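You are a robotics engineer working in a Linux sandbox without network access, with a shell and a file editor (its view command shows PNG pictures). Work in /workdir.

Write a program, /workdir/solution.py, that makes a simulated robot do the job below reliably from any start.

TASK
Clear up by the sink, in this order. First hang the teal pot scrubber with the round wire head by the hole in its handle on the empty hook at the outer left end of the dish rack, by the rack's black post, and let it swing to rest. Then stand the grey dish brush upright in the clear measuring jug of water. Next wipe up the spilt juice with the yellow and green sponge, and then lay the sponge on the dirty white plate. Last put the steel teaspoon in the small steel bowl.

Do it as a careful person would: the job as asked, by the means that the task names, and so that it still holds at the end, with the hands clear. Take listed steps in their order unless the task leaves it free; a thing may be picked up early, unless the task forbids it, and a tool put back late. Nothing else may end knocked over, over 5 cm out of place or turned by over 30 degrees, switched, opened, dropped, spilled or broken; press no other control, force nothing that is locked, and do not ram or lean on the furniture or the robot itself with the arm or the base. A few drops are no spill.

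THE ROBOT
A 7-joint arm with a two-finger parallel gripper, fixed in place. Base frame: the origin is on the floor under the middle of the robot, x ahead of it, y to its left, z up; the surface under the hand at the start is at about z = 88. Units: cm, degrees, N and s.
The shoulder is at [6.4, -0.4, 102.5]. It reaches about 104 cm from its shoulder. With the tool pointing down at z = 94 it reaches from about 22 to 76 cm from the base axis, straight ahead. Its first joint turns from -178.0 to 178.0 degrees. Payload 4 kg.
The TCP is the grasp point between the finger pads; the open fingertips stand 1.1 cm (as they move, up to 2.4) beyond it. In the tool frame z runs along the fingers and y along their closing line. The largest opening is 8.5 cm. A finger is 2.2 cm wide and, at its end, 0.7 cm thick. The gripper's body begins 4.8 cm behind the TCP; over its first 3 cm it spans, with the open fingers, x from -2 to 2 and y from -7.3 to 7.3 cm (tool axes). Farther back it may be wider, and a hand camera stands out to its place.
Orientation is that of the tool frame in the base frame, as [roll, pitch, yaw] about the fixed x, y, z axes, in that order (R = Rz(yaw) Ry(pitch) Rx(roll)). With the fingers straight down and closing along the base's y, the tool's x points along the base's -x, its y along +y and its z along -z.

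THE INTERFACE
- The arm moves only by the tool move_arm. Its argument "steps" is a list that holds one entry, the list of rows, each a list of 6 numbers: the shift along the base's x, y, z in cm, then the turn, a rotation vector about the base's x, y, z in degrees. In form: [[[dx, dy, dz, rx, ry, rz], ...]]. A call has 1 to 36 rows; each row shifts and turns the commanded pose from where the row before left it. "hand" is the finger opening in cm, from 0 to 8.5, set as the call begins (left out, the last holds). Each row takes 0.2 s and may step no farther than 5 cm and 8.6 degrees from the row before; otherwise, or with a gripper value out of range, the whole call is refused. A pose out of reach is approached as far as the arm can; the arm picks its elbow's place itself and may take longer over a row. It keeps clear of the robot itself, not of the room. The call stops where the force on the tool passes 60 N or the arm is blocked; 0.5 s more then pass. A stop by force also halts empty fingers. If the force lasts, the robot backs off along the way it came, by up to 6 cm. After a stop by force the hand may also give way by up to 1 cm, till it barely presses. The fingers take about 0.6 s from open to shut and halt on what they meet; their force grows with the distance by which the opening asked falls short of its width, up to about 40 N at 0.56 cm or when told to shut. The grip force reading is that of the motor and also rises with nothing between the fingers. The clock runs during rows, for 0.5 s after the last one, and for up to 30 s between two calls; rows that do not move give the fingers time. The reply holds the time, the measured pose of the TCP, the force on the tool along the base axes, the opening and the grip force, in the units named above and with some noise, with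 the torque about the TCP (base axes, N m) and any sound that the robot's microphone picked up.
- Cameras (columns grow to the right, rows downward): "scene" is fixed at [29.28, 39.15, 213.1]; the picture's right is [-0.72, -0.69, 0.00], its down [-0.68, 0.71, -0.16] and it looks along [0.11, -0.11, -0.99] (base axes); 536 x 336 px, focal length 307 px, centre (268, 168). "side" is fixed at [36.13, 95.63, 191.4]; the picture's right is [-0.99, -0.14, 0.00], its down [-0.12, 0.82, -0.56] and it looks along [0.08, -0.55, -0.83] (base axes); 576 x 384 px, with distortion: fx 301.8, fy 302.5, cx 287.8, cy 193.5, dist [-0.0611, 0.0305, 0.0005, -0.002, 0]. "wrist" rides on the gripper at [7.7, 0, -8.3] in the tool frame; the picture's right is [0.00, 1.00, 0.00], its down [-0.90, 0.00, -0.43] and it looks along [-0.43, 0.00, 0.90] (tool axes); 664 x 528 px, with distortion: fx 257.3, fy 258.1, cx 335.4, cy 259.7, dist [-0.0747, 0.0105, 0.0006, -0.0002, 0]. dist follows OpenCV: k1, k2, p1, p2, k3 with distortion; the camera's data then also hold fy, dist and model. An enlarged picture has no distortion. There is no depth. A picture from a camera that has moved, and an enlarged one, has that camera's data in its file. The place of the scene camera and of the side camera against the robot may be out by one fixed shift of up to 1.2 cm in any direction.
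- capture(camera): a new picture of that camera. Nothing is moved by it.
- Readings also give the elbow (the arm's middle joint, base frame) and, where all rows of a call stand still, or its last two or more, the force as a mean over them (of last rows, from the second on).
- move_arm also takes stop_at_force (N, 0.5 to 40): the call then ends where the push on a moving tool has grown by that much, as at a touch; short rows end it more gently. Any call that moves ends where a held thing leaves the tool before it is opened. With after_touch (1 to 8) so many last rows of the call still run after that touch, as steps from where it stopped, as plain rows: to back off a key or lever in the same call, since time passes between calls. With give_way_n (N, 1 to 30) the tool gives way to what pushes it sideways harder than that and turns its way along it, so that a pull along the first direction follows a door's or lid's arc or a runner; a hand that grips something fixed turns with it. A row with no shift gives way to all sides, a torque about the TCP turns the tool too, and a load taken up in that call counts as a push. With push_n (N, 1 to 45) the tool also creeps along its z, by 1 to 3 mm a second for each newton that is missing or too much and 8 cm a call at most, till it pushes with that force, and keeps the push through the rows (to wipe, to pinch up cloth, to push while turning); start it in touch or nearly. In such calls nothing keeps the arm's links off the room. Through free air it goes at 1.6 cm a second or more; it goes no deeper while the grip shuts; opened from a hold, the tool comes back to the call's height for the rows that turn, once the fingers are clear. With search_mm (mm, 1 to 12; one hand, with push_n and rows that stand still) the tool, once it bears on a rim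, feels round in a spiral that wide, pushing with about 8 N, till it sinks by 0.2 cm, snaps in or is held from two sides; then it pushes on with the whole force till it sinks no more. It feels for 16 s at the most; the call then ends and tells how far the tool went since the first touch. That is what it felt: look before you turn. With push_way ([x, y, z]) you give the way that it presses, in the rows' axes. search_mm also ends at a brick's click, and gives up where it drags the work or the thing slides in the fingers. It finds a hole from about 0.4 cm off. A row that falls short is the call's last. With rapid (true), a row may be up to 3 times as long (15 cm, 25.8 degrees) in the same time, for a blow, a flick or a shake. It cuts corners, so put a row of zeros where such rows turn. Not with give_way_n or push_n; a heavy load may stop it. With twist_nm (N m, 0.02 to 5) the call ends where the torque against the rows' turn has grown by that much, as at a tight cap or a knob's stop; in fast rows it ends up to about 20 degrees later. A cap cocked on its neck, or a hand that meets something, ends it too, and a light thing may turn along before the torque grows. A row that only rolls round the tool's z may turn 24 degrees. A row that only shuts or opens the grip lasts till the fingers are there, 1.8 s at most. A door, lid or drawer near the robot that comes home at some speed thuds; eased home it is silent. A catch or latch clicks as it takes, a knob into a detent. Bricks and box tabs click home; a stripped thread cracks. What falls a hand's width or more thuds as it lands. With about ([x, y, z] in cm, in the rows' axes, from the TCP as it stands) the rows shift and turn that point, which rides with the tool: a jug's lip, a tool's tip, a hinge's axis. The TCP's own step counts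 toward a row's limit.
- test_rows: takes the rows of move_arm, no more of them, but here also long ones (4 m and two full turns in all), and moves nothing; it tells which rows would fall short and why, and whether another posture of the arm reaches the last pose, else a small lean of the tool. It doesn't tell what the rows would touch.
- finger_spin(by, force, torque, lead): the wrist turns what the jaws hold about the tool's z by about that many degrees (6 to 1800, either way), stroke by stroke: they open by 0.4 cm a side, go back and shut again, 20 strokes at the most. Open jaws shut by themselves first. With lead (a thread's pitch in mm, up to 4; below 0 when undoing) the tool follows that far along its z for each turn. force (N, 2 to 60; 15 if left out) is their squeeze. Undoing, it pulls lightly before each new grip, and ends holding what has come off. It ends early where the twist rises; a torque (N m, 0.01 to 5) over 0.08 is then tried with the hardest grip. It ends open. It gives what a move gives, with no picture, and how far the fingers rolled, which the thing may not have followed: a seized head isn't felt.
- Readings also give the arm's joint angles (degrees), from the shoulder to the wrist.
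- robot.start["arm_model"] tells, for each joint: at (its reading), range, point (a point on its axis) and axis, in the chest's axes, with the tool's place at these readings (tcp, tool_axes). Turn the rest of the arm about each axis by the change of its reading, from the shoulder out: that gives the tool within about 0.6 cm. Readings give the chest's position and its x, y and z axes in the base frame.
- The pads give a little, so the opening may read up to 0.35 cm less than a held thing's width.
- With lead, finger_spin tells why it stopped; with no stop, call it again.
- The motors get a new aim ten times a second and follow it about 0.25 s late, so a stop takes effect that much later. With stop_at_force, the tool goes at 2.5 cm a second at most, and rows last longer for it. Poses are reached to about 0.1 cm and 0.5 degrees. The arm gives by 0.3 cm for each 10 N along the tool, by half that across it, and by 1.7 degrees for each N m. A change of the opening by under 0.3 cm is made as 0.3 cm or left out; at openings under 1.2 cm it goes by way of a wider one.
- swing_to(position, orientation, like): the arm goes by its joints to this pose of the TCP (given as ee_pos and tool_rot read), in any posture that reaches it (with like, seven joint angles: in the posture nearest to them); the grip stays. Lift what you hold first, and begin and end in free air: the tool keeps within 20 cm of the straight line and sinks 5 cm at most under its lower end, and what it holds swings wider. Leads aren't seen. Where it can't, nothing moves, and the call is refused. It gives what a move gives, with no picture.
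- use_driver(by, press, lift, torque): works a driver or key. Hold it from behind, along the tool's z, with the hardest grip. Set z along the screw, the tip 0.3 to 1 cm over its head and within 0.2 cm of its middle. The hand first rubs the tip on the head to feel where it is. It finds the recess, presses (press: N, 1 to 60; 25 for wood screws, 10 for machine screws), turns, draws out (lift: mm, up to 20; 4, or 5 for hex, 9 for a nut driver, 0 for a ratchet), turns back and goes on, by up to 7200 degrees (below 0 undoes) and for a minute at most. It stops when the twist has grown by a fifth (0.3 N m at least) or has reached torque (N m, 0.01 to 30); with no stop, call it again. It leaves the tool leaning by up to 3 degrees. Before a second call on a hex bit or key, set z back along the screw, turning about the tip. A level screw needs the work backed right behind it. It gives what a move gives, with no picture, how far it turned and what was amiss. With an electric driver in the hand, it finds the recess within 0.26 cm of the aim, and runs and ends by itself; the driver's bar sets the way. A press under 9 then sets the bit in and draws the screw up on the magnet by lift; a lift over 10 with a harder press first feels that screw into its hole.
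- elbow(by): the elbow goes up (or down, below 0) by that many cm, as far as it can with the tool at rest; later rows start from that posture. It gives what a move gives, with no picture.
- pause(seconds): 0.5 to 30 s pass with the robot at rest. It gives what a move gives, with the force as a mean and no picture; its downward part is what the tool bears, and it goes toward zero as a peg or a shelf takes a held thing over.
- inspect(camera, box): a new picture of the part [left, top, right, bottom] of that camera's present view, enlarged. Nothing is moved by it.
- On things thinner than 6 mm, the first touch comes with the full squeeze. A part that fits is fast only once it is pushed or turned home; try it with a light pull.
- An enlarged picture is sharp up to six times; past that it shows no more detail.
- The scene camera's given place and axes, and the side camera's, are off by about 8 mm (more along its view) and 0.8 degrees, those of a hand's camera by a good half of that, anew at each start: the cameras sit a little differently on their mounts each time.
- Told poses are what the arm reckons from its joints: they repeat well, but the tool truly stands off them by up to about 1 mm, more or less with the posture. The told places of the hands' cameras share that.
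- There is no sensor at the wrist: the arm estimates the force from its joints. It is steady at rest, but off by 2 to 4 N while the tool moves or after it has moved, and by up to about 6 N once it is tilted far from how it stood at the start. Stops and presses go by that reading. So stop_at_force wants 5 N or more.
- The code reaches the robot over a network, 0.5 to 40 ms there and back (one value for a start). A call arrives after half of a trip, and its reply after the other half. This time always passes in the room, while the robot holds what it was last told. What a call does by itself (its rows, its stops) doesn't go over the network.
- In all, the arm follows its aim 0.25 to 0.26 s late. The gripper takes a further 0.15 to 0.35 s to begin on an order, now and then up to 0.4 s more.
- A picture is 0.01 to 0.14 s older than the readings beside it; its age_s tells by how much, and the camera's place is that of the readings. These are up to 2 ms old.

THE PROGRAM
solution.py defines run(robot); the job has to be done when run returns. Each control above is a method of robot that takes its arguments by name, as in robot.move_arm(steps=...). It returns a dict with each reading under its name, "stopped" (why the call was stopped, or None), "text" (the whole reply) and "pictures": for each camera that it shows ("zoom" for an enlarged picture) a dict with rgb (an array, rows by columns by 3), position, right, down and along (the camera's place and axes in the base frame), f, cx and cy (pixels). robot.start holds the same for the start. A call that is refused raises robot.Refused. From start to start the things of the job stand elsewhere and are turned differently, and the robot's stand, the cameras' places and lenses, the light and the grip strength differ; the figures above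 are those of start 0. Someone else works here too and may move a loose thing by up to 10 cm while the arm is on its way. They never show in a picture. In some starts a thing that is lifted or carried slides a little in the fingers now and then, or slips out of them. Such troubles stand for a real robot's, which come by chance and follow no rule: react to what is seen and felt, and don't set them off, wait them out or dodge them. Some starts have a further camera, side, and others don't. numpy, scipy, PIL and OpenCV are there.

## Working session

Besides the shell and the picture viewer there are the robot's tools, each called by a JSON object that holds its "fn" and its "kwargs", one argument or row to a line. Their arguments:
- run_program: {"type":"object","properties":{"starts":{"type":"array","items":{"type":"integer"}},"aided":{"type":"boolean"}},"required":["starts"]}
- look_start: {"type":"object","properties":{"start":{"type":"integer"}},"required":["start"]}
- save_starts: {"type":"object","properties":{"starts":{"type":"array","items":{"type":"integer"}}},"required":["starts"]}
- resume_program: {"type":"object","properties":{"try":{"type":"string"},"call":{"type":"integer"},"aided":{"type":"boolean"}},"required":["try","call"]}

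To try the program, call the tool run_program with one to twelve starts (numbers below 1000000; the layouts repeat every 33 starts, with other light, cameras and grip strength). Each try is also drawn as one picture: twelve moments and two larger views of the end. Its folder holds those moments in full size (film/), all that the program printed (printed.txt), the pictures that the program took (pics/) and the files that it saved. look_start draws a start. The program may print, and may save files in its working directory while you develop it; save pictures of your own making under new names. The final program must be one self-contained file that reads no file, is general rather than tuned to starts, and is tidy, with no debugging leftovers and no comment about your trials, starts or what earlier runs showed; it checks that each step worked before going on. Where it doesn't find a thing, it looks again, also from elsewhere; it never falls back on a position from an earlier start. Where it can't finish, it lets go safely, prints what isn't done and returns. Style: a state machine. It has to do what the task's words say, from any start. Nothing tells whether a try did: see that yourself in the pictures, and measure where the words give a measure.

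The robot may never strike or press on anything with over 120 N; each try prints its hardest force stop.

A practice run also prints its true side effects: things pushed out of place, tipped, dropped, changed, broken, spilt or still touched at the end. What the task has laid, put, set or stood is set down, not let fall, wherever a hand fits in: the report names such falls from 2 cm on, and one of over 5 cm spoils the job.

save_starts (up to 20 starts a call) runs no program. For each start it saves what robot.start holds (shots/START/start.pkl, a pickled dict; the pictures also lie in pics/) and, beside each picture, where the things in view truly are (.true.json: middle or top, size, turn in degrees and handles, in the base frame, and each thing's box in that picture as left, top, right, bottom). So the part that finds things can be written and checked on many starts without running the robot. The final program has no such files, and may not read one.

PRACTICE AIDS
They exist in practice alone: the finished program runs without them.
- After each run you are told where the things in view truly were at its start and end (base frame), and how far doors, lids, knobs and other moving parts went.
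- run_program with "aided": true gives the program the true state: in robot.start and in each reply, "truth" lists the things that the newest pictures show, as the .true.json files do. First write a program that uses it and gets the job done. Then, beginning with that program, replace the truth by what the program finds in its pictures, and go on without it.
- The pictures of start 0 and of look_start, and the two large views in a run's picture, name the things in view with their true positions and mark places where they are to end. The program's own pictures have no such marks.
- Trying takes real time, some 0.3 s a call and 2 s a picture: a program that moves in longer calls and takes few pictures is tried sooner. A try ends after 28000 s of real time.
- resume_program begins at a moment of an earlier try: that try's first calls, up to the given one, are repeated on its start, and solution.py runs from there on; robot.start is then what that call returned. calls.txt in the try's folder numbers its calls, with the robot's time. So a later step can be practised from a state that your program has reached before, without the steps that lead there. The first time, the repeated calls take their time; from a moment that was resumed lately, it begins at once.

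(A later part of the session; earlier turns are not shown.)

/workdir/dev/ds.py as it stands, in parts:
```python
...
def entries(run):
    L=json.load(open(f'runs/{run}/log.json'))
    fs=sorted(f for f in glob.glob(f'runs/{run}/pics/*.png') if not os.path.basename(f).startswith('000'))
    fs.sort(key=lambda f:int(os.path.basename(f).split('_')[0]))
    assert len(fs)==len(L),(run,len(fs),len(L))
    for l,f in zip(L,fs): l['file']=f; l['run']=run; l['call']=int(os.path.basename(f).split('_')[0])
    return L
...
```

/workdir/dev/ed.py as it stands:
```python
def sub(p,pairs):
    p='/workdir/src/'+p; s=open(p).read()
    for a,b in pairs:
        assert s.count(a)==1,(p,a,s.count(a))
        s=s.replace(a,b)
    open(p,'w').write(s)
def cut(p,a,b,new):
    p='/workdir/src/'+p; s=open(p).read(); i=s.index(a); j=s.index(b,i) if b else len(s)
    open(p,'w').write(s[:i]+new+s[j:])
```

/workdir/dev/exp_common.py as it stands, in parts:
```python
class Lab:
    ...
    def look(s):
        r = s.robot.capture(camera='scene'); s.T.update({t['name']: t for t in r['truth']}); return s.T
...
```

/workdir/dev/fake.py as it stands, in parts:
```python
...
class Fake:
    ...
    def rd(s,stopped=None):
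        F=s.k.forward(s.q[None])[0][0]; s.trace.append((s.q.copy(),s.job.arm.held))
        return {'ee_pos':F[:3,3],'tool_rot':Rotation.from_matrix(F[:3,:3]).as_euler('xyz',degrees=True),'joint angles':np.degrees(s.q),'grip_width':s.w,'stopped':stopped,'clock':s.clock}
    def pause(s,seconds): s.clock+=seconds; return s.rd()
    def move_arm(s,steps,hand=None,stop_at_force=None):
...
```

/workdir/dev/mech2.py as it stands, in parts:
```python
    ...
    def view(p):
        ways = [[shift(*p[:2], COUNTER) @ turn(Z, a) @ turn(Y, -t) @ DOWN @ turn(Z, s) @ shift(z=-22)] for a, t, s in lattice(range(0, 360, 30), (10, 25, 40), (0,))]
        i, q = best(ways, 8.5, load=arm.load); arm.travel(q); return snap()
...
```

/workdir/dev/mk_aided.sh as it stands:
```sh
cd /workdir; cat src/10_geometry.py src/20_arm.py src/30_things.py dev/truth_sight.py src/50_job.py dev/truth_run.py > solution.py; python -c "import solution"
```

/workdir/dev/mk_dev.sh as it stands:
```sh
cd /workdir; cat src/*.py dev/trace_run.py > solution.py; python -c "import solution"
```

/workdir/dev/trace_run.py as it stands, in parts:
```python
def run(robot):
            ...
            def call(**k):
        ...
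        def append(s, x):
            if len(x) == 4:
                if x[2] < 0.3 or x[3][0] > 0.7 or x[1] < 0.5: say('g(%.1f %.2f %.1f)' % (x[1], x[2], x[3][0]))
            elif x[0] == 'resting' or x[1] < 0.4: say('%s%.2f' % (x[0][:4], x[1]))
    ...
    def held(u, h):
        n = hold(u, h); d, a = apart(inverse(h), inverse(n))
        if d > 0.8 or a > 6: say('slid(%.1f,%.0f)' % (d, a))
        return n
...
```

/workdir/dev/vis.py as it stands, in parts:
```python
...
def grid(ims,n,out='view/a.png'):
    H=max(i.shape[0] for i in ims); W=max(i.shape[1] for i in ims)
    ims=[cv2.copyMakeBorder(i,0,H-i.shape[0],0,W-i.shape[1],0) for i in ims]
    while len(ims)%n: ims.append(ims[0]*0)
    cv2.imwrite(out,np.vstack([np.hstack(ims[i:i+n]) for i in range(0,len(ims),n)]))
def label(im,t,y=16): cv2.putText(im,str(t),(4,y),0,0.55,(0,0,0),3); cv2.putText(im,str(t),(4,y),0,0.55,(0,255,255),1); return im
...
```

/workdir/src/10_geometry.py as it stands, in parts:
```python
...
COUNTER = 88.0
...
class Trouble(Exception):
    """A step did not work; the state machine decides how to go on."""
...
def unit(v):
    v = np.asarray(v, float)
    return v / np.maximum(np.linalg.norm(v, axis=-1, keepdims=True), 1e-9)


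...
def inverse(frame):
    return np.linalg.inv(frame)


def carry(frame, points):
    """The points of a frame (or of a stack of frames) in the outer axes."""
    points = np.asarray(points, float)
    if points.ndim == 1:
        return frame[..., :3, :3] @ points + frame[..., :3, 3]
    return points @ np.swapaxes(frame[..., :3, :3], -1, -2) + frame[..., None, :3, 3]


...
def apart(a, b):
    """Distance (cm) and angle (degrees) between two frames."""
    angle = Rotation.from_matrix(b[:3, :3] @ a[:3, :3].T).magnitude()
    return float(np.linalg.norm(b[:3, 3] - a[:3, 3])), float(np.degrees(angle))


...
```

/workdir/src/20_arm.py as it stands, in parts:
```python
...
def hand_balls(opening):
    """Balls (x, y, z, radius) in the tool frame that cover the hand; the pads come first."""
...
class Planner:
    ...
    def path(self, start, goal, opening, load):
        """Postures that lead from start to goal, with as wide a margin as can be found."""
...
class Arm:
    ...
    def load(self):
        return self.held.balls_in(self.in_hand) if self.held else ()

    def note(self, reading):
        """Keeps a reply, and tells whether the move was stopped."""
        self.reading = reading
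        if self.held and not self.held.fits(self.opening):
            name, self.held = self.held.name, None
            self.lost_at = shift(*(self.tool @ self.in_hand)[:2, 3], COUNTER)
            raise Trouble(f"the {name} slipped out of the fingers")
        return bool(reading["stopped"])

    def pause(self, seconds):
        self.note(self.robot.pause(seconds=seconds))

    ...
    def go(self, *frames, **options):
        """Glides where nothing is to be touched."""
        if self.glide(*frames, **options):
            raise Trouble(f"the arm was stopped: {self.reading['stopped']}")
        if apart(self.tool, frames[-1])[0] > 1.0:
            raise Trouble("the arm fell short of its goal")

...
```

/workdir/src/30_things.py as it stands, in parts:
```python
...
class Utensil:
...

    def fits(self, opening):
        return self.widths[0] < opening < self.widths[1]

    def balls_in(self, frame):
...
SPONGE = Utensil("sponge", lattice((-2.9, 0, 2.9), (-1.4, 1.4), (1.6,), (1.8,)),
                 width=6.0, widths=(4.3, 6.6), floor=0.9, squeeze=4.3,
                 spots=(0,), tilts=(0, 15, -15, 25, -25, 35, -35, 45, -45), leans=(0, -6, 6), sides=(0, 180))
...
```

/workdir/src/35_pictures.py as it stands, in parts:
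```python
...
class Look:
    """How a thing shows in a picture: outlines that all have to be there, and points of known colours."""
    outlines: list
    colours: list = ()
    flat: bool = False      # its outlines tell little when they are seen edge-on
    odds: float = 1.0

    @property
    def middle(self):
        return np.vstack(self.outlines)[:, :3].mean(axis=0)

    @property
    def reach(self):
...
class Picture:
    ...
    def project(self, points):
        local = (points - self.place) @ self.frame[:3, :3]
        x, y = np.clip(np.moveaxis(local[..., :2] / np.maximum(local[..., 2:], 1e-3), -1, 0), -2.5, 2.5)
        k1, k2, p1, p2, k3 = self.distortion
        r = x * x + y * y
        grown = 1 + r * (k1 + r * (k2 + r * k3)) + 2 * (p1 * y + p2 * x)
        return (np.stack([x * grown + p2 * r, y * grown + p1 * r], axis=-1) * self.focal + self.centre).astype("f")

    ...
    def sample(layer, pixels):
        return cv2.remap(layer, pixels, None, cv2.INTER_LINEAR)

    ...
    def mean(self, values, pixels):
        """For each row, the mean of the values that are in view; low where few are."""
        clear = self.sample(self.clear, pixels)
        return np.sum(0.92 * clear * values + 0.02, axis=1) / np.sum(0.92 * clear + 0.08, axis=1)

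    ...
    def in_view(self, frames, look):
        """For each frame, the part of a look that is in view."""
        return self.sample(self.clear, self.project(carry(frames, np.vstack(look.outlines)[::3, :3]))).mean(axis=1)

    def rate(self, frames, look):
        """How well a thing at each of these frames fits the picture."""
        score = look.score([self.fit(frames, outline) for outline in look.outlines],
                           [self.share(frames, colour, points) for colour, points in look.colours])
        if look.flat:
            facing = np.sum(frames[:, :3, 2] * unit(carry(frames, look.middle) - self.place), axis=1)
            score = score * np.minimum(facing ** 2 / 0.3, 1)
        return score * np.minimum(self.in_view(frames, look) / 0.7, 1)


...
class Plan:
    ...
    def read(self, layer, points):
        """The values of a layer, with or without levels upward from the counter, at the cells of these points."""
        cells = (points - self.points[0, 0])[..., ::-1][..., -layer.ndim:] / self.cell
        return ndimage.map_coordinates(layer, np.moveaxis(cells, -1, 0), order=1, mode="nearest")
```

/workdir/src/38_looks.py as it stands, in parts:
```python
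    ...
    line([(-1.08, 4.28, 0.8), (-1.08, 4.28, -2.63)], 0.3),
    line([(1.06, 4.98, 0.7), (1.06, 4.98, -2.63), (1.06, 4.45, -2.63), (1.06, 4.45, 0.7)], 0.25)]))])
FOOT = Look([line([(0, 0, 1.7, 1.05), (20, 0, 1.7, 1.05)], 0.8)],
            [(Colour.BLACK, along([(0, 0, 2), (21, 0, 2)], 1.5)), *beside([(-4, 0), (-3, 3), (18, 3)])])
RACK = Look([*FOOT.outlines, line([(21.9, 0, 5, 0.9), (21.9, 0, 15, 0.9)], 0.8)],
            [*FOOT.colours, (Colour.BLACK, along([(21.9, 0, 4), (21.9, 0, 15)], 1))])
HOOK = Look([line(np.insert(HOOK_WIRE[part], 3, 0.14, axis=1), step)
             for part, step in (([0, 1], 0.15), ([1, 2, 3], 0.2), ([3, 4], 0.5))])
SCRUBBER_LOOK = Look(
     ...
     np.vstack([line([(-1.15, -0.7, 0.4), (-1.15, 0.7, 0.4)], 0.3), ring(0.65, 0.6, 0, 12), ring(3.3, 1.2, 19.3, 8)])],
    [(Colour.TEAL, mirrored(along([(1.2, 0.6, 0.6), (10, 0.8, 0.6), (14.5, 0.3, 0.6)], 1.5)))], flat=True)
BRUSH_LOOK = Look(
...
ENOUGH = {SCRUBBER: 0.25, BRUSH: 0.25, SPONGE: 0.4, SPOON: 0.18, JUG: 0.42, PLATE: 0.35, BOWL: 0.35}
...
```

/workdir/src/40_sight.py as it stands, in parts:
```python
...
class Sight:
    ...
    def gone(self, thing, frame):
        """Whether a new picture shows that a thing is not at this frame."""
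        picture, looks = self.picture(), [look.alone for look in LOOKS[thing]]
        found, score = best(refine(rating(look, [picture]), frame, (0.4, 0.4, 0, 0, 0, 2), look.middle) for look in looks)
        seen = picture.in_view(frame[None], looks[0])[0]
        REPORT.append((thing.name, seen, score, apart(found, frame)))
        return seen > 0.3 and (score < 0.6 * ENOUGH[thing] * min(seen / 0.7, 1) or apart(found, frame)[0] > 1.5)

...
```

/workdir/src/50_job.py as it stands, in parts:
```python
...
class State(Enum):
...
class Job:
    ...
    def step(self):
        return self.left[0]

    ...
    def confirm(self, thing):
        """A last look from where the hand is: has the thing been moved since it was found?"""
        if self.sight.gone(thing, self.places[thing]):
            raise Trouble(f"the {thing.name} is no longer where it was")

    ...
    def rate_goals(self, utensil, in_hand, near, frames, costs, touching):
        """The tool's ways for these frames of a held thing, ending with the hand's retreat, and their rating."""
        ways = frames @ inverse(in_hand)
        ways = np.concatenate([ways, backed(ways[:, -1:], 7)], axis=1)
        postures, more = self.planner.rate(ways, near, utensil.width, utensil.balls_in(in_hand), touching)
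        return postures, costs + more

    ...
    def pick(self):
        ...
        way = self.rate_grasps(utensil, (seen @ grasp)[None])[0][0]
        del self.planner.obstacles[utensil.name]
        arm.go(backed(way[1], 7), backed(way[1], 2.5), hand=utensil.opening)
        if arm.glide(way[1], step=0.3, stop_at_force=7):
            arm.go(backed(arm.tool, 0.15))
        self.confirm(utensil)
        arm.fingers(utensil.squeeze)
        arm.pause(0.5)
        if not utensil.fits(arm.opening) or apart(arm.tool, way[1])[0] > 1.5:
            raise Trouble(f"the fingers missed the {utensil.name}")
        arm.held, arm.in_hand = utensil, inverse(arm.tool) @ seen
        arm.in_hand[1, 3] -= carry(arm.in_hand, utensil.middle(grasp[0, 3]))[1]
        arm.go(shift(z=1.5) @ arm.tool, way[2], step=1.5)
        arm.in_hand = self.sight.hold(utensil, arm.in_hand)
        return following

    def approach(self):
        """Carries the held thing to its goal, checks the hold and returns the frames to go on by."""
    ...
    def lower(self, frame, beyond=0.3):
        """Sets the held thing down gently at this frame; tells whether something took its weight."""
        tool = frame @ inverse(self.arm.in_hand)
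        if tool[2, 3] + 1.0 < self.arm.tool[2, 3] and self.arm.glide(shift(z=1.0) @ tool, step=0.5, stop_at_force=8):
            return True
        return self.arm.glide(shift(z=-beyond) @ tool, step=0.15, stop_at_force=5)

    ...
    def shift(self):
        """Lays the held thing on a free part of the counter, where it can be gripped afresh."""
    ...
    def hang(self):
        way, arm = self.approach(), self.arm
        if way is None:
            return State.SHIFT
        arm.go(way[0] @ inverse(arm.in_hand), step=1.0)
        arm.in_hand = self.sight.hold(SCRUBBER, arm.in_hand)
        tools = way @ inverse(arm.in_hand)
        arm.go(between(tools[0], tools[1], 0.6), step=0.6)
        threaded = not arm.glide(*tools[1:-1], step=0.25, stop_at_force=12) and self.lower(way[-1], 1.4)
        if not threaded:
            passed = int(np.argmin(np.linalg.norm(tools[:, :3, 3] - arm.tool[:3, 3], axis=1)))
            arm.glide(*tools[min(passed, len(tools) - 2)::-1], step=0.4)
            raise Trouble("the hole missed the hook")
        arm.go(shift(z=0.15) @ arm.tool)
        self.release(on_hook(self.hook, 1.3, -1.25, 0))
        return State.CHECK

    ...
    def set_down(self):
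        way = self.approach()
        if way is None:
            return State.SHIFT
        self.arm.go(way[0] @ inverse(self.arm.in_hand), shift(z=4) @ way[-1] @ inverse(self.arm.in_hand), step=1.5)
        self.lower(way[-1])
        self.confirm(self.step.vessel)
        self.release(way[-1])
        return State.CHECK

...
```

```bash
cd /workdir; ls runs/023_start3/pics | tr '\n' ' ' | cut -c1-900; echo; sed -n '126,138p' runs/023_start3/calls.txt | cut -c1-260; echo; sed -n '122,132p' runs/023_start0/calls.txt | cut -c1-260; ls runs/023_start3 runs/023_start3/film
```

```text
000_scene.json 000_scene.png 000_side.json 000_side.png 000_wrist.json 000_wrist.png 006_wrist.json 006_wrist.png 008_wrist.json 008_wrist.png 011_wrist.json 011_wrist.png 018_zoom.json 018_zoom.png 020_zoom.json 020_zoom.png 022_zoom.json 022_zoom.png 031_wrist.json 031_wrist.png 035_wrist.json 035_wrist.png 040_wrist.json 040_wrist.png 050_wrist.json 050_wrist.png 052_wrist.json 052_wrist.png 063_wrist.json 063_wrist.png 065_wrist.json 065_wrist.png 068_wrist.json 068_wrist.png 077_wrist.json 077_wrist.png 081_wrist.json 081_wrist.png 085_wrist.json 085_wrist.png 091_wrist.json 091_wrist.png 094_wrist.json 094_wrist.png 098_wrist.json 098_wrist.png 109_wrist.json 109_wrist.png 113_wrist.json 113_wrist.png 117_wrist.json 117_wrist.png 134_wrist.json 134_wrist.png 140_wrist.json 140_wrist.png 147_wrist.json 147_wrist.png 150_wrist.json 150_wrist.png 154_wrist.json 154_wrist.png 166_wrist

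126 225.9 s move_arm
127 226.9 s pause
128 229.0 s move_arm
129 232.9 s swing_to
130 235.0 s swing_to
131 236.1 s swing_to
132 237.4 s swing_to
133 238.8 s move_arm
134 240.5 s move_arm
135 242.8 s move_arm
136 242.8 s capture
137 245.6 s move_arm
138 247.9 s swing_to

122 203.3 s capture
123 207.5 s swing_to
124 208.8 s move_arm
125 208.8 s capture
126 210.5 s move_arm
127 212.8 s move_arm
128 212.8 s capture
129 214.2 s move_arm
130 215.2 s pause
131 217.4 s move_arm
132 219.4 s move_arm
runs/023_start3:
calls.txt
film
film.png
log2.json
pics
printed.txt
solution.py

runs/023_start3/film:
00_0s.png
01_28s.png
02_48s.png
03_72s.png
04_96s.png
05_124s.png
06_147s.png
07_191s.png
08_237s.png
09_298s.png
10_352s.png
11_438s.png
```

```bash
cd /workdir/dev; python - <<'EOF'
s=open('ds.py').read()
s=s.replace("L=json.load(open(f'runs/{run}/log.json'))","L=json.load(open(glob.glob(f'runs/{run}/log*.json')[0]))")
open('ds.py','w').write(s)
EOF
cat > v.py <<'EOF'
# v.py scale cols run:call[-call] ...   pictures by the number of the robot call
from ds import *
ims=[]
def bycall(run):
    L=entries(run); C=[int(x.split()[0]) for x in open(f'runs/{run}/calls.txt') if x.split()[-1] in('capture','inspect')]
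    for l,c in zip(L,C): l['n']=c
    return L
if __name__=='__main__':
  for a in sys.argv[3:]:
    r,c=a.split(':'); run=r if '_' in r else sorted(glob.glob(f'runs/*_start{r}'))[-1][5:]; c=[int(x) for x in c.split('-')]
    for l in bycall(run):
        if c[0]<=l['n']<=c[-1]:
            im=cv2.imread(l['file']); im=cv2.resize(im,None,fx=float(sys.argv[1]),fy=float(sys.argv[1]),interpolation=cv2.INTER_AREA)
            ims.append(label(im,f"{run[9:]}:{l['n']} {'<'.join(x for x in l['stack'][:3] if x not in('g','held'))}"))
  grid(ims,int(sys.argv[2]))
EOF
python v.py 0.66 4 3:136 3:151 3:199 3:226-231 0:125-129 1:155-157 0:205-208
```

```text
(no output)
```

View /workdir/view/a.png

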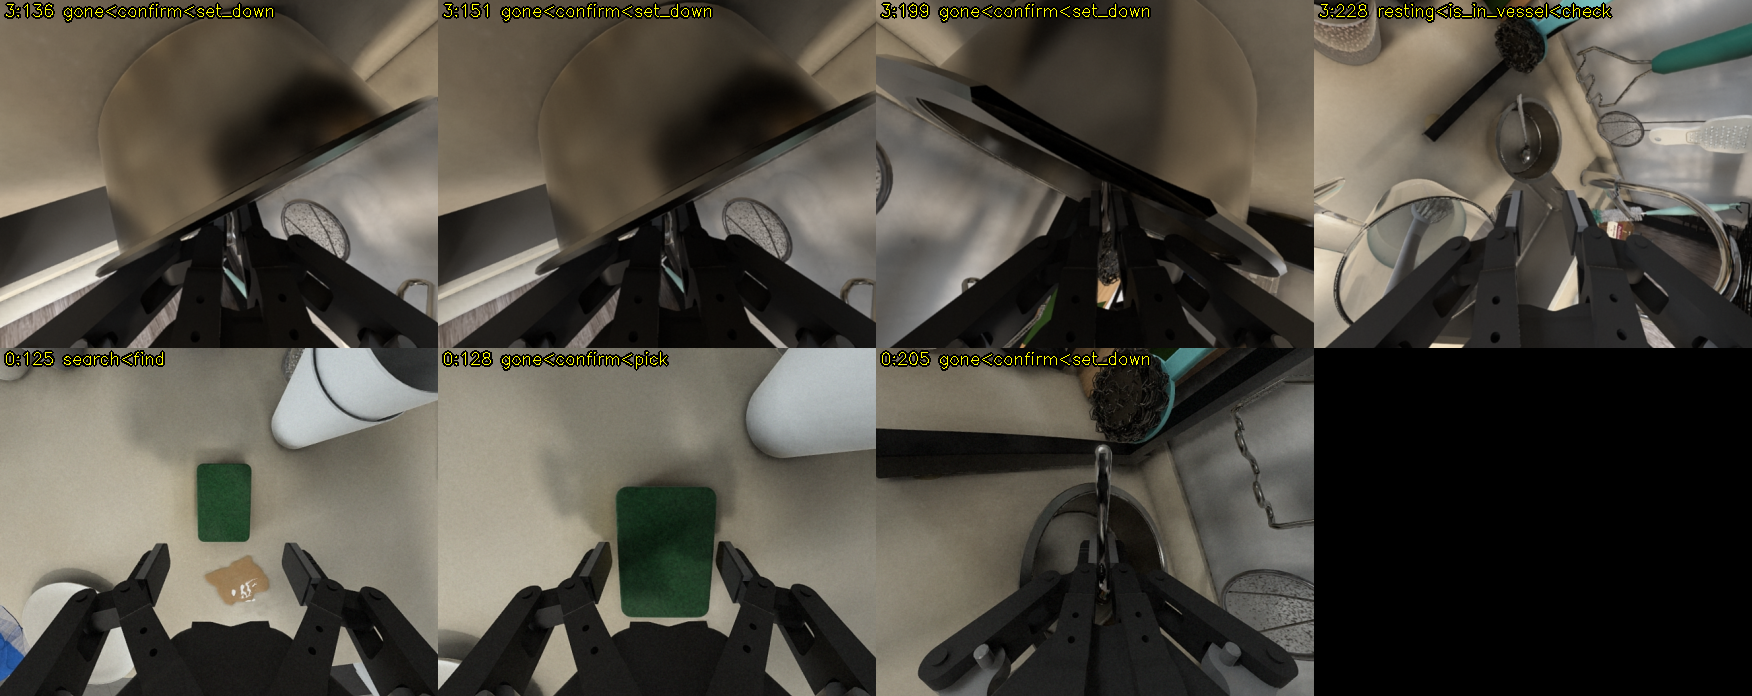

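```bash
cd /workdir; cat > solution.py <<'EOF'
def run(robot):
    def g(w):
        robot.move_arm(steps=[[[0.0]*6]], hand=w); r = robot.pause(seconds=0.5); return w, r['grip_width'], r['finger_force']
    print([g(w) for w in (6.0, 5.5, 5.0, 4.3, 3.7, 3.0, 2.0, 0.0, 8.0)])
    robot.move_arm(steps=[[[0,0,2,0,0,0]]*3])
    print([g(w) for w in (6.0, 5.5, 5.0, 4.3, 3.7, 3.0, 2.0, 0.0, 8.0)])
EOF
cd dev; cat > t21.py <<'EOF'
from v import *
for run in sys.argv[1:]:
  L=bycall(run); T0=[l['known']['steel bowl'] for l in L if 'steel bowl' in l['known']][0]
  for l in L:
    if l['step'][:3]=='put' and 'set_down' in l['stack']:
        F=np.array(l['tool']); B=shift(*T0['centre'][:2],COUNTER); hb=hand_balls(l['opening']); P=carry(inverse(B)@F,hb[:,:3]); r=np.hypot(P[:,0],P[:,1])
        gap=np.hypot(r-7.0,np.maximum(P[:,2]-5.3,0))-hb[:,3]; i=np.argsort(gap)[:3]
        print(run,l['n'],'tcp',(inverse(B)@F)[:3,3],'z',F[:3,2],'y',F[:3,1],'gaps',i,gap[i],'bowl now',np.array(l['known']['steel bowl']['centre'][:2])-T0['centre'][:2],'believed',np.array(l['places']['steel bowl'])[:2,3]-T0['centre'][:2])
EOF
python t21.py 023_start0 023_start1 023_start3
```

```text
023_start0 205 tcp [-1.91  1.47  6.47] z [ 0.68  0.42 -0.61] y [ 0.73 -0.31  0.6 ] gaps [ 7  9 12] [0.86 1.81 2.33] bowl now [0. 0.] believed [-0.09  0.23]
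023_start1 154 tcp [-1.14 -1.58  6.05] z [ 0.62 -0.52 -0.59] y [0.78 0.46 0.42] gaps [ 7  9 12] [1.39 1.41 1.82] bowl now [0. 0.] believed [-0.25  0.43]
023_start3 136 tcp [-1.3  -1.59  6.13] z [ 0.54 -0.6  -0.59] y [0.84 0.33 0.44] gaps [ 9  7 12] [1.41 1.45 1.95] bowl now [-0.1  0. ] believed [-0.13  0.16]
023_start3 151 tcp [-1.54 -1.77  6.1 ] z [ 0.53 -0.61 -0.59] y [0.85 0.32 0.43] gaps [ 7  9 12] [1.22 1.51 1.91] bowl now [-0.2  0. ] believed [-0.29 -0.06]
023_start3 167 tcp [-1.7  -1.74  6.18] z [ 0.52 -0.62 -0.59] y [0.85 0.29 0.44] gaps [ 7  9 12] [1.15 1.62 1.96] bowl now [-0.2  0. ] believed [-0.43 -0.08]
023_start3 199 tcp [-0.85  2.72  6.11] z [ 0.68  0.45 -0.58] y [-0.72  0.54 -0.43] gaps [ 6  8 12] [1.01 1.43 1.86] bowl now [-0.2  0. ] believed [-0.47 -0.07]
023_start3 220 tcp [-0.95  2.39  6.06] z [ 0.68  0.45 -0.58] y [-0.73  0.54 -0.43] gaps [ 6  8 12] [1.07 1.4  1.77] bowl now [-0.4 -0.3] believed [-0.59 -0.36]
```

{"fn": "resume_program", "kwargs": {
  "try": "023_start0",
  "call": 128
}}

```text
start 0: the program ran to its end; ended at 259 s after 37 calls; force stops 0; side effects: sponge was laid on the spill, not wiped over it; picture: runs/024_start0/film.png
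truly, at the start (base frame, cm): pot scrubber middle [36.5, 17.9, 89.4], turned 0.0 degrees; can opener hook top [86.0, 8.0, 116.7], turned -90.0 degrees; dish brush middle [62.5, 47.2, 90.0], turned 1.0 degrees; sponge middle [55.0, 39.5, 89.6]; lunch plate middle [35.2, 64.2, 89.0], turned -67.0 degrees; teaspoon middle [28.4, 32.8, 88.7], turned -78.0 degrees; steel bowl middle [81.5, -5.0, 90.7], turned -90.0 degrees; plastic beaker middle [64.5, 29.6, 97.7], turned -90.0 degrees
truly, at the end (base frame, cm): pot scrubber middle [85.6, 8.0, 105.3], turned 92.0 degrees; can opener hook top [86.0, 8.0, 116.7], turned -90.0 degrees; dish brush middle [55.4, 3.4, 99.1], turned -16.0 degrees; sponge middle [55.1, 39.9, 89.6]; lunch plate middle [35.2, 64.2, 89.0], turned -67.0 degrees; teaspoon middle [28.4, 32.8, 88.7], turned -78.0 degrees; steel bowl middle [81.5, -5.0, 90.7], turned -90.0 degrees; plastic beaker middle [64.5, 29.6, 97.7], turned -90.0 degrees; plastic beaker middle [64.5, 29.6, 94.3], turned -90.0 degrees; sugar jar lid middle [71.7, 27.7, 98.1], turned -90.0 degrees; sugar jar middle [71.7, 27.7, 93.2], turned -90.0 degrees; cutlery drawer middle [46.7, 30.0, 75.2], slid to 0.0 (shut 0.0, open 42.0); salt jar lid middle [72.1, 20.7, 98.3], turned -90.0 degrees; salt spoon middle [72.1, 20.7, 97.6], turned -115.0 degrees; salt jar middle [72.1, 20.7, 93.2], turned -90.0 degrees; mug middle [79.5, 40.5, 92.7], turned -140.0 degrees
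truly, parts that move: cutlery drawer slides from 0 (shut) to 420 (open) mm: 0 at the start, 0 to 0 on the way, 0 at the end; utensil drawer slides from 0 (shut) to 420 (open) mm: 0 at the start, 0 to 0 on the way, 0 at the end; tap spout turns from 0 (shut) to 35 (open) degrees: 0 at the start, 0 to 0 on the way, 0 at the end; spray bottle trigger turns from 0 (shut) to 20 (open) degrees: -0 at the start, -0 to -0 on the way, -0 at the end
[(6.0, 6.04, 2.7), (5.5, 5.49, 4.6), (5.0, 4.84, 6.3), (4.3, 4.28, 7.4), (3.7, 3.56, 9.3), (3.0, 3.16, 12.1), (2.0, 2.29, 20.3), (0.0, 1.67, 35.7), (8.0, 8.09, 0.1)]
[(6.0, 5.95, 0.0), (5.5, 5.49, 0.1), (5.0, 4.96, 0.1), (4.3, 4.28, 0.1), (3.7, 3.69, 0.0), (3.0, 2.94, 0.2), (2.0, 1.95, 0.0), (0.0, 0.0, 31.7), (8.0, 8.03, 0.1)]
```

```bash
cd /workdir/dev; python - <<'EOF'
from ed import *
sub('30_things.py',[('''    def fits(self, opening):
        return self.widths[0] < opening < self.widths[1]
''','''    def is_held(self, reading):
        return self.widths[0] < reading["grip_width"] < self.widths[1] and reading["finger_force"] > 2
'''),('widths=(4.3, 6.6), floor=0.9, squeeze=4.3','widths=(3.0, 6.6), floor=0.9, squeeze=4.0')])
sub('20_arm.py',[("not self.held.fits(self.opening)","not self.held.is_held(reading)")])
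sub('35_pictures.py',[('''        """For each frame, the part of a look that is in view."""
        return self.sample(self.clear, self.project(carry(frames, np.vstack(look.outlines)[::3, :3]))).mean(axis=1)
''','''        """For each frame, how fully a look shows: 1 where most of it is in view and it is not seen edge-on."""
        clear = self.sample(self.clear, self.project(carry(frames, np.vstack(look.outlines)[::3, :3]))).mean(axis=1)
        facing = np.sum(frames[:, :3, 2] * unit(carry(frames, look.middle) - self.place), axis=1) if look.flat else 1
        return np.minimum(clear / 0.7, 1) * np.minimum(facing ** 2 / 0.3, 1)
'''),('''        if look.flat:
            facing = np.sum(frames[:, :3, 2] * unit(carry(frames, look.middle) - self.place), axis=1)
            score = score * np.minimum(facing ** 2 / 0.3, 1)
        return score * np.minimum(self.in_view(frames, look) / 0.7, 1)
''','''        return score * self.in_view(frames, look)
'''),('flat: bool = False ','flat: bool = True  ')])
s=open('../src/38_looks.py').read().replace(', flat=True)',')'); open('../src/38_looks.py','w').write(s)
sub('38_looks.py',[('(1.06, 4.45, 0.7)], 0.25)]))])','(1.06, 4.45, 0.7)], 0.25)]))], flat=False)'),
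('(18, 3)])])','(18, 3)])], flat=False)'),('(21.9, 0, 15)], 1))])','(21.9, 0, 15)], 1))], flat=False)'),('([3, 4], 0.5))])','([3, 4], 0.5))], flat=False)')])
sub('40_sight.py',[("return seen > 0.3 and (score < 0.6 * ENOUGH[thing] * min(seen / 0.7, 1) or apart(found, frame)[0] > 1.5)",
"return seen > 0.6 and (score < 0.6 * ENOUGH[thing] * seen or apart(found, frame)[0] > 1.5)")])
sub('50_job.py',[("if not utensil.fits(arm.opening) or","if not utensil.is_held(arm.reading) or"),
("self.planner.rate(ways, near, utensil.width, ","self.planner.rate(ways, near, utensil.opening, "),
('''        way = self.approach()
        if way is None:
            return State.SHIFT
        self.arm.go(way[0] @ inverse(self.arm.in_hand), shift(z=4) @ way[-1] @ inverse(self.arm.in_hand), step=1.5)
        self.lower(way[-1])
        self.confirm(self.step.vessel)
''','''        way, arm = self.approach(), self.arm
        if way is None:
            return State.SHIFT
        arm.go(way[0] @ inverse(arm.in_hand), shift(z=4) @ way[-1] @ inverse(arm.in_hand), step=1.5)
        self.lower(way[-1])
        self.confirm(self.step.vessel)
        if apart(arm.tool @ arm.in_hand, way[-1])[0] > 2:
            raise Trouble(f"something is in the {arm.held.name}'s way")
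''')])
EOF
sed -i "s/'grip_width':s.w,/'grip_width':s.w,'finger_force':30,/" fake.py
sh mk_aided.sh; python - <<'EOF'
import sys; sys.path.insert(0,'/workdir')
import solution
print('ok')
EOF
sh mk_dev.sh
```

```text
ok
```

{"fn": "run_program", "kwargs": {
  "starts": [3,5,10,12,13,14],
  "aided": true
}}

```text
start 3: the program ran to its end; ended at 258 s after 155 calls; force stops 0; side effects: none; picture: runs/025_start3/film.png
truly, at the start (base frame, cm): pot scrubber middle [36.5, 12.9, 89.4], turned 0.0 degrees; can opener hook top [86.0, 3.0, 116.7], turned -90.0 degrees; dish brush middle [62.5, 42.2, 90.0], turned 1.0 degrees; sponge middle [60.4, 52.5, 89.6]; lunch plate middle [36.0, 57.5, 89.0], turned 10.0 degrees; teaspoon middle [29.2, 32.6, 88.7], turned 53.0 degrees; steel bowl middle [81.6, -10.0, 90.7], turned -90.0 degrees
truly, at the end (base frame, cm): pot scrubber middle [85.8, 3.0, 105.3], turned 93.0 degrees; can opener hook top [86.0, 3.0, 116.7], turned -90.0 degrees; dish brush middle [60.1, -1.5, 99.7], turned -89.0 degrees; sponge middle [35.7, 57.5, 90.2]; lunch plate middle [36.0, 57.5, 89.0], turned 10.0 degrees; teaspoon middle [81.2, -12.7, 91.9], turned 100.0 degrees; steel bowl middle [81.1, -10.0, 90.7], turned -90.0 degrees; measuring jug middle [59.9, -2.5, 95.2], turned 96.0 degrees; rice bowl middle [79.6, -6.8, 128.1], turned -66.0 degrees; patterned bowl middle [79.6, -10.9, 127.3], turned 94.0 degrees; marbled dish middle [80.3, -16.8, 128.6], turned 96.0 degrees; salt spoon middle [72.1, 15.7, 97.6], turned -115.0 degrees
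truly, parts that move: cutlery drawer slides from 0 (shut) to 420 (open) mm: 0 at the start, 0 to 0 on the way, 0 at the end; utensil drawer slides from 0 (shut) to 420 (open) mm: 0 at the start, 0 to 0 on the way, 0 at the end; spray bottle trigger turns from 0 (shut) to 20 (open) degrees: -0 at the start, -0 to -0 on the way, -0 at the end; tea drawer slides from 0 (shut) to 420 (open) mm: 0 at the start, 0 to 0 on the way, 0 at the end; kettle switch turns from 0 (shut) to 14 (open) degrees: 0 at the start, 0 to 0 on the way, 0 at the end; tap spout turns from 0 (shut) to 35 (open) degrees: 0 at the start, 0 to 0 on the way, 0 at the end; tap lever turns from 0 (shut) to 48 (open) degrees: 0 at the start, 0 to 0 on the way, 0 at the end
SURVEY@0 FIND_HOOK@9 PICK@18 HANG@32 CHECK@48 PICK@60 slid(1.2,4) STAND@76 dish0.40 slid(0.7,7) CHECK@92 rest0.58 PICK@95 WIPE@106 CHECK@114 LAY@117 CHECK@125 rest0.88 PICK@128 g(1.0 0.35 0.9) PUT@138 g(0.0 0.00 1.6) CHECK@148 rest0.44 PARK@153 clock 258 cpu 26

start 5: the program ran to its end; ended at 252 s after 150 calls; force stops 0; side effects: none; picture: runs/025_start5/film.png
truly, at the start (base frame, cm): pot scrubber middle [41.5, 17.9, 89.4], turned 0.0 degrees; can opener hook top [91.0, 8.0, 116.7], turned -90.0 degrees; dish brush middle [67.5, 47.2, 90.0], turned 1.0 degrees; sponge middle [60.0, 39.5, 89.6]; lunch plate middle [38.0, 55.2, 89.0], turned 84.0 degrees; teaspoon middle [36.0, 35.0, 88.7], turned -90.0 degrees; steel bowl middle [86.5, -5.0, 90.7], turned -90.0 degrees; measuring jug middle [57.4, 2.7, 95.2], turned 95.0 degrees
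truly, at the end (base frame, cm): pot scrubber middle [90.7, 7.9, 105.3], turned 88.0 degrees; can opener hook top [91.0, 8.0, 116.7], turned -90.0 degrees; dish brush middle [57.8, 3.8, 99.8], turned -88.0 degrees; sponge middle [38.0, 55.0, 90.2]; lunch plate middle [38.0, 55.2, 89.0], turned 84.0 degrees; teaspoon middle [85.6, -2.9, 91.7], turned -126.0 degrees; steel bowl middle [85.3, -4.9, 90.7], turned -90.0 degrees; measuring jug middle [57.4, 2.7, 95.2], turned 95.0 degrees; patterned bowl middle [84.6, -5.9, 127.3], turned 94.0 degrees; rice bowl middle [84.6, -1.9, 128.1], turned -66.0 degrees; marbled dish middle [85.3, -11.8, 128.6], turned 96.0 degrees
truly, parts that move: cutlery drawer slides from 0 (shut) to 420 (open) mm: 0 at the start, 0 to 0 on the way, 0 at the end; utensil drawer slides from 0 (shut) to 420 (open) mm: 0 at the start, 0 to 0 on the way, 0 at the end; spray bottle trigger turns from 0 (shut) to 20 (open) degrees: -0 at the start, -0 to -0 on the way, -0 at the end; tea drawer slides from 0 (shut) to 420 (open) mm: 0 at the start, 0 to 0 on the way, 0 at the end; tap spout turns from 0 (shut) to 35 (open) degrees: 0 at the start, 0 to 0 on the way, 0 at the end
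SURVEY@0 teaspoon? FIND_HOOK@10 PICK@19 HANG@34 CHECK@48 PICK@62 STAND@74 slid(0.5,6) CHECK@89 rest0.64 PICK@91 WIPE@100 CHECK@107 LAY@109 CHECK@117 rest0.91 PICK@120 PUT@133 CHECK@145 rest0.44 PARK@147 clock 252 cpu 24

start 10: the program ran to its end; ended at 252 s after 141 calls; force stops 0; side effects: none; picture: runs/025_start10/film.png
truly, at the start (base frame, cm): pot scrubber middle [36.5, 17.9, 89.4], turned 0.0 degrees; can opener hook top [86.0, 8.0, 116.7], turned -90.0 degrees; dish brush middle [56.5, 58.6, 90.0], turned 114.0 degrees; sponge middle [55.0, 39.5, 89.6]; lunch plate middle [34.4, 59.3, 89.0], turned -80.0 degrees; teaspoon middle [26.1, 32.2, 88.7], turned 83.0 degrees; steel bowl middle [81.6, -5.0, 90.7], turned -90.0 degrees; measuring jug middle [51.2, 2.1, 95.2], turned 81.0 degrees; plastic beaker middle [64.5, 29.6, 97.7], turned -90.0 degrees
truly, at the end (base frame, cm): pot scrubber middle [85.7, 8.0, 105.3], turned 86.0 degrees; can opener hook top [86.0, 8.0, 116.7], turned -90.0 degrees; dish brush middle [51.7, 3.0, 99.8], turned -102.0 degrees; sponge middle [34.5, 59.2, 90.2]; lunch plate middle [34.4, 59.3, 89.0], turned -80.0 degrees; teaspoon middle [82.7, -8.3, 92.0], turned 111.0 degrees; steel bowl middle [81.5, -5.0, 90.7], turned -90.0 degrees; measuring jug middle [51.2, 2.1, 95.2], turned 81.0 degrees; patterned bowl middle [79.6, -5.9, 127.3], turned 94.0 degrees; rice bowl middle [79.6, -1.8, 128.1], turned -66.0 degrees; marbled dish middle [80.3, -11.8, 128.6], turned 96.0 degrees; ribbed glass middle [84.4, -20.0, 130.3], turned -90.0 degrees; tap spout middle [79.2, -29.5, 114.0], turned to 0.0 degrees (shut 0.0, open 35.0)
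truly, parts that move: tap spout turns from 0 (shut) to 35 (open) degrees: 0 at the start, 0 to 0 on the way, 0 at the end; cutlery drawer slides from 0 (shut) to 420 (open) mm: 0 at the start, 0 to 0 on the way, 0 at the end; utensil drawer slides from 0 (shut) to 420 (open) mm: 0 at the start, 0 to 0 on the way, 0 at the end; spray bottle trigger turns from 0 (shut) to 20 (open) degrees: -0 at the start, -0 to -0 on the way, -0 at the end; kettle lid turns from 0 (shut) to 82 (open) degrees: -0 at the start, -0 to -0 on the way, -0 at the end; kettle switch turns from 0 (shut) to 14 (open) degrees: 0 at the start, 0 to 0 on the way, 0 at the end; tea drawer slides from 0 (shut) to 420 (open) mm: 0 at the start, 0 to 0 on the way, 0 at the end; tap lever turns from 0 (shut) to 48 (open) degrees: 0 at the start, 0 to 0 on the way, 0 at the end
SURVEY@0 FIND_HOOK@10 PICK@19 HANG@32 CHECK@46 PICK@52 STAND@68 CHECK@83 rest0.52 PICK@88 WIPE@97 CHECK@103 LAY@106 CHECK@115 rest0.87 PICK@117 PUT@126 g(0.7 0.23 0.2) CHECK@136 rest0.32 PARK@138 clock 252 cpu 22

start 12: the program ran to its end; ended at 260 s after 154 calls; force stops 0; side effects: none; picture: runs/025_start12/film.png
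truly, at the start (base frame, cm): pot scrubber middle [36.5, 12.9, 89.4], turned 0.0 degrees; can opener hook top [86.0, 3.0, 116.7], turned -90.0 degrees; dish brush middle [62.5, 42.2, 90.0], turned 1.0 degrees; sponge middle [53.2, 31.5, 89.6]; lunch plate middle [36.1, 58.9, 89.0], turned -12.0 degrees; teaspoon middle [27.1, 28.1, 88.7], turned -107.0 degrees; steel bowl middle [81.5, -10.0, 90.7], turned -90.0 degrees
truly, at the end (base frame, cm): pot scrubber middle [85.7, 3.0, 105.3], turned 83.0 degrees; can opener hook top [86.0, 3.0, 116.7], turned -90.0 degrees; dish brush middle [58.9, 3.4, 99.8], turned -145.0 degrees; sponge middle [36.0, 58.7, 90.2]; lunch plate middle [36.1, 58.9, 89.0], turned -12.0 degrees; teaspoon middle [80.4, -7.6, 91.8], turned -110.0 degrees; steel bowl middle [80.2, -9.9, 90.7], turned -89.0 degrees; measuring jug middle [57.2, 0.7, 95.2], turned -71.0 degrees; patterned bowl middle [79.6, -10.9, 127.3], turned 94.0 degrees; rice bowl middle [79.6, -6.9, 128.1], turned -66.0 degrees; marbled dish middle [80.3, -16.8, 128.6], turned 96.0 degrees
truly, parts that move: cutlery drawer slides from 0 (shut) to 420 (open) mm: 0 at the start, 0 to 0 on the way, 0 at the end; utensil drawer slides from 0 (shut) to 420 (open) mm: 0 at the start, 0 to 0 on the way, 0 at the end; tea drawer slides from 0 (shut) to 420 (open) mm: 0 at the start, 0 to 0 on the way, 0 at the end; tap spout turns from 0 (shut) to 35 (open) degrees: 0 at the start, 0 to 0 on the way, 0 at the end
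SURVEY@0 teaspoon? FIND_HOOK@9 PICK@18 HANG@31 CHECK@45 PICK@51 STAND@63 CHECK@78 rest0.60 PICK@81 WIPE@92 CHECK@98 LAY@100 CHECK@109 rest0.91 PICK@111 teaspoon? teaspoon? PUT@138 CHECK@149 rest0.42 PARK@151 clock 260 cpu 25

start 13: the program ran to its end; ended at 251 s after 151 calls; force stops 0; side effects: none; picture: runs/025_start13/film.png
truly, at the start (base frame, cm): pot scrubber middle [36.5, 7.9, 89.4], turned 0.0 degrees; can opener hook top [86.0, -2.0, 116.7], turned -90.0 degrees; dish brush middle [62.5, 37.2, 90.0], turned 1.0 degrees; sponge middle [59.3, 44.7, 89.6]; lunch plate middle [40.9, 53.2, 89.0], turned -12.0 degrees; teaspoon middle [29.3, 29.6, 88.7], turned 161.0 degrees; steel bowl middle [81.6, -15.0, 90.7], turned -90.0 degrees; plastic beaker middle [64.5, 19.6, 97.7], turned -90.0 degrees; plastic beaker middle [64.5, 19.6, 94.3], turned -90.0 degrees
truly, at the end (base frame, cm): pot scrubber middle [85.7, -2.0, 105.3], turned 93.0 degrees; can opener hook top [86.0, -2.0, 116.7], turned -90.0 degrees; dish brush middle [59.6, -5.8, 99.1], turned -8.0 degrees; sponge middle [40.6, 53.8, 90.2]; lunch plate middle [40.9, 53.2, 89.0], turned -12.0 degrees; teaspoon middle [81.6, -16.9, 91.7], turned 101.0 degrees; steel bowl middle [81.5, -15.1, 90.7], turned -90.0 degrees; measuring jug middle [61.7, -7.3, 95.2], turned -128.0 degrees; patterned bowl middle [79.6, -15.9, 127.3], turned 94.0 degrees; rice bowl middle [79.6, -11.8, 128.1], turned -66.0 degrees; marbled dish middle [80.3, -21.8, 128.6], turned 96.0 degrees
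truly, parts that move: cutlery drawer slides from 0 (shut) to 420 (open) mm: 0 at the start, 0 to 0 on the way, 0 at the end; utensil drawer slides from 0 (shut) to 420 (open) mm: 0 at the start, 0 to 0 on the way, 0 at the end; spray bottle trigger turns from 0 (shut) to 20 (open) degrees: -0 at the start, -0 to -0 on the way, -0 at the end; tea drawer slides from 0 (shut) to 420 (open) mm: 0 at the start, 0 to 0 on the way, 0 at the end; kettle switch turns from 0 (shut) to 14 (open) degrees: 0 at the start, 0 to 0 on the way, 0 at the end; tap spout turns from 0 (shut) to 35 (open) degrees: 0 at the start, 0 to 0 on the way, 0 at the end
SURVEY@0 FIND_HOOK@10 PICK@20 HANG@33 CHECK@49 PICK@61 slid(1.4,4) STAND@74 slid(0.9,4) g(0.3 0.11 0.5) CHECK@89 rest0.40 PICK@92 WIPE@102 CHECK@109 LAY@112 CHECK@120 rest0.86 PICK@122 teaspoon!1.2,-0 g(0.9 0.17 1.1) PUT@134 g(0.6 0.29 0.6) CHECK@146 rest0.32 PARK@149 clock 251 cpu 24

start 14: the program ran to its end; ended at 267 s after 148 calls; force stops 0; side effects: none; picture: runs/025_start14/film.png
truly, at the start (base frame, cm): pot scrubber middle [36.5, 7.9, 89.4], turned 0.0 degrees; can opener hook top [86.0, -2.0, 116.7], turned -90.0 degrees; dish brush middle [62.5, 37.2, 90.0], turned 1.0 degrees; sponge middle [55.0, 29.5, 89.6]; lunch plate middle [54.8, 58.9, 89.0], turned 1.0 degrees; teaspoon middle [29.2, 32.9, 88.7], turned -125.0 degrees; steel bowl middle [81.5, -15.0, 90.7], turned -90.0 degrees; measuring jug middle [51.3, -9.5, 95.2], turned -8.0 degrees; rice bowl middle [79.6, -11.9, 128.1], turned -66.0 degrees; patterned bowl middle [79.6, -15.9, 127.3], turned 94.0 degrees
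truly, at the end (base frame, cm): pot scrubber middle [85.7, -2.0, 105.3], turned 89.0 degrees; can opener hook top [86.0, -2.0, 116.7], turned -90.0 degrees; dish brush middle [51.5, -7.3, 99.8], turned -123.0 degrees; sponge middle [55.0, 59.0, 90.2]; lunch plate middle [54.8, 58.9, 89.0], turned 1.0 degrees; teaspoon middle [79.0, -17.8, 92.0], turned 55.0 degrees; steel bowl middle [81.1, -15.0, 90.7], turned -92.0 degrees; measuring jug middle [51.3, -9.5, 95.2], turned -8.0 degrees; rice bowl middle [79.6, -11.9, 128.1], turned -66.0 degrees; patterned bowl middle [79.6, -15.9, 127.3], turned 94.0 degrees; marbled dish middle [80.3, -21.8, 128.6], turned 96.0 degrees
truly, parts that move: cutlery drawer slides from 0 (shut) to 420 (open) mm: 0 at the start, 0 to 0 on the way, 0 at the end; utensil drawer slides from 0 (shut) to 420 (open) mm: 0 at the start, 0 to 0 on the way, 0 at the end; spray bottle trigger turns from 0 (shut) to 20 (open) degrees: -0 at the start, -0 to -0 on the way, -0 at the end; tea drawer slides from 0 (shut) to 420 (open) mm: 0 at the start, 0 to 0 on the way, 0 at the end; kettle switch turns from 0 (shut) to 14 (open) degrees: 0 at the start, 0 to 0 on the way, 0 at the end; tap spout turns from 0 (shut) to 35 (open) degrees: 0 at the start, 0 to 0 on the way, 0 at the end; tap lever turns from 0 (shut) to 48 (open) degrees: 0 at the start, 0 to 0 on the way, 0 at the end
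SURVEY@0 FIND_HOOK@10 PICK@20 HANG@32 slid(0.4,7) CHECK@47 PICK@53 STAND@68 CHECK@85 rest0.52 PICK@88 WIPE@98 CHECK@104 LAY@107 CHECK@117 rest0.87 PICK@119 PUT@129 CHECK@141 rest0.45 PARK@144 clock 267 cpu 24
```

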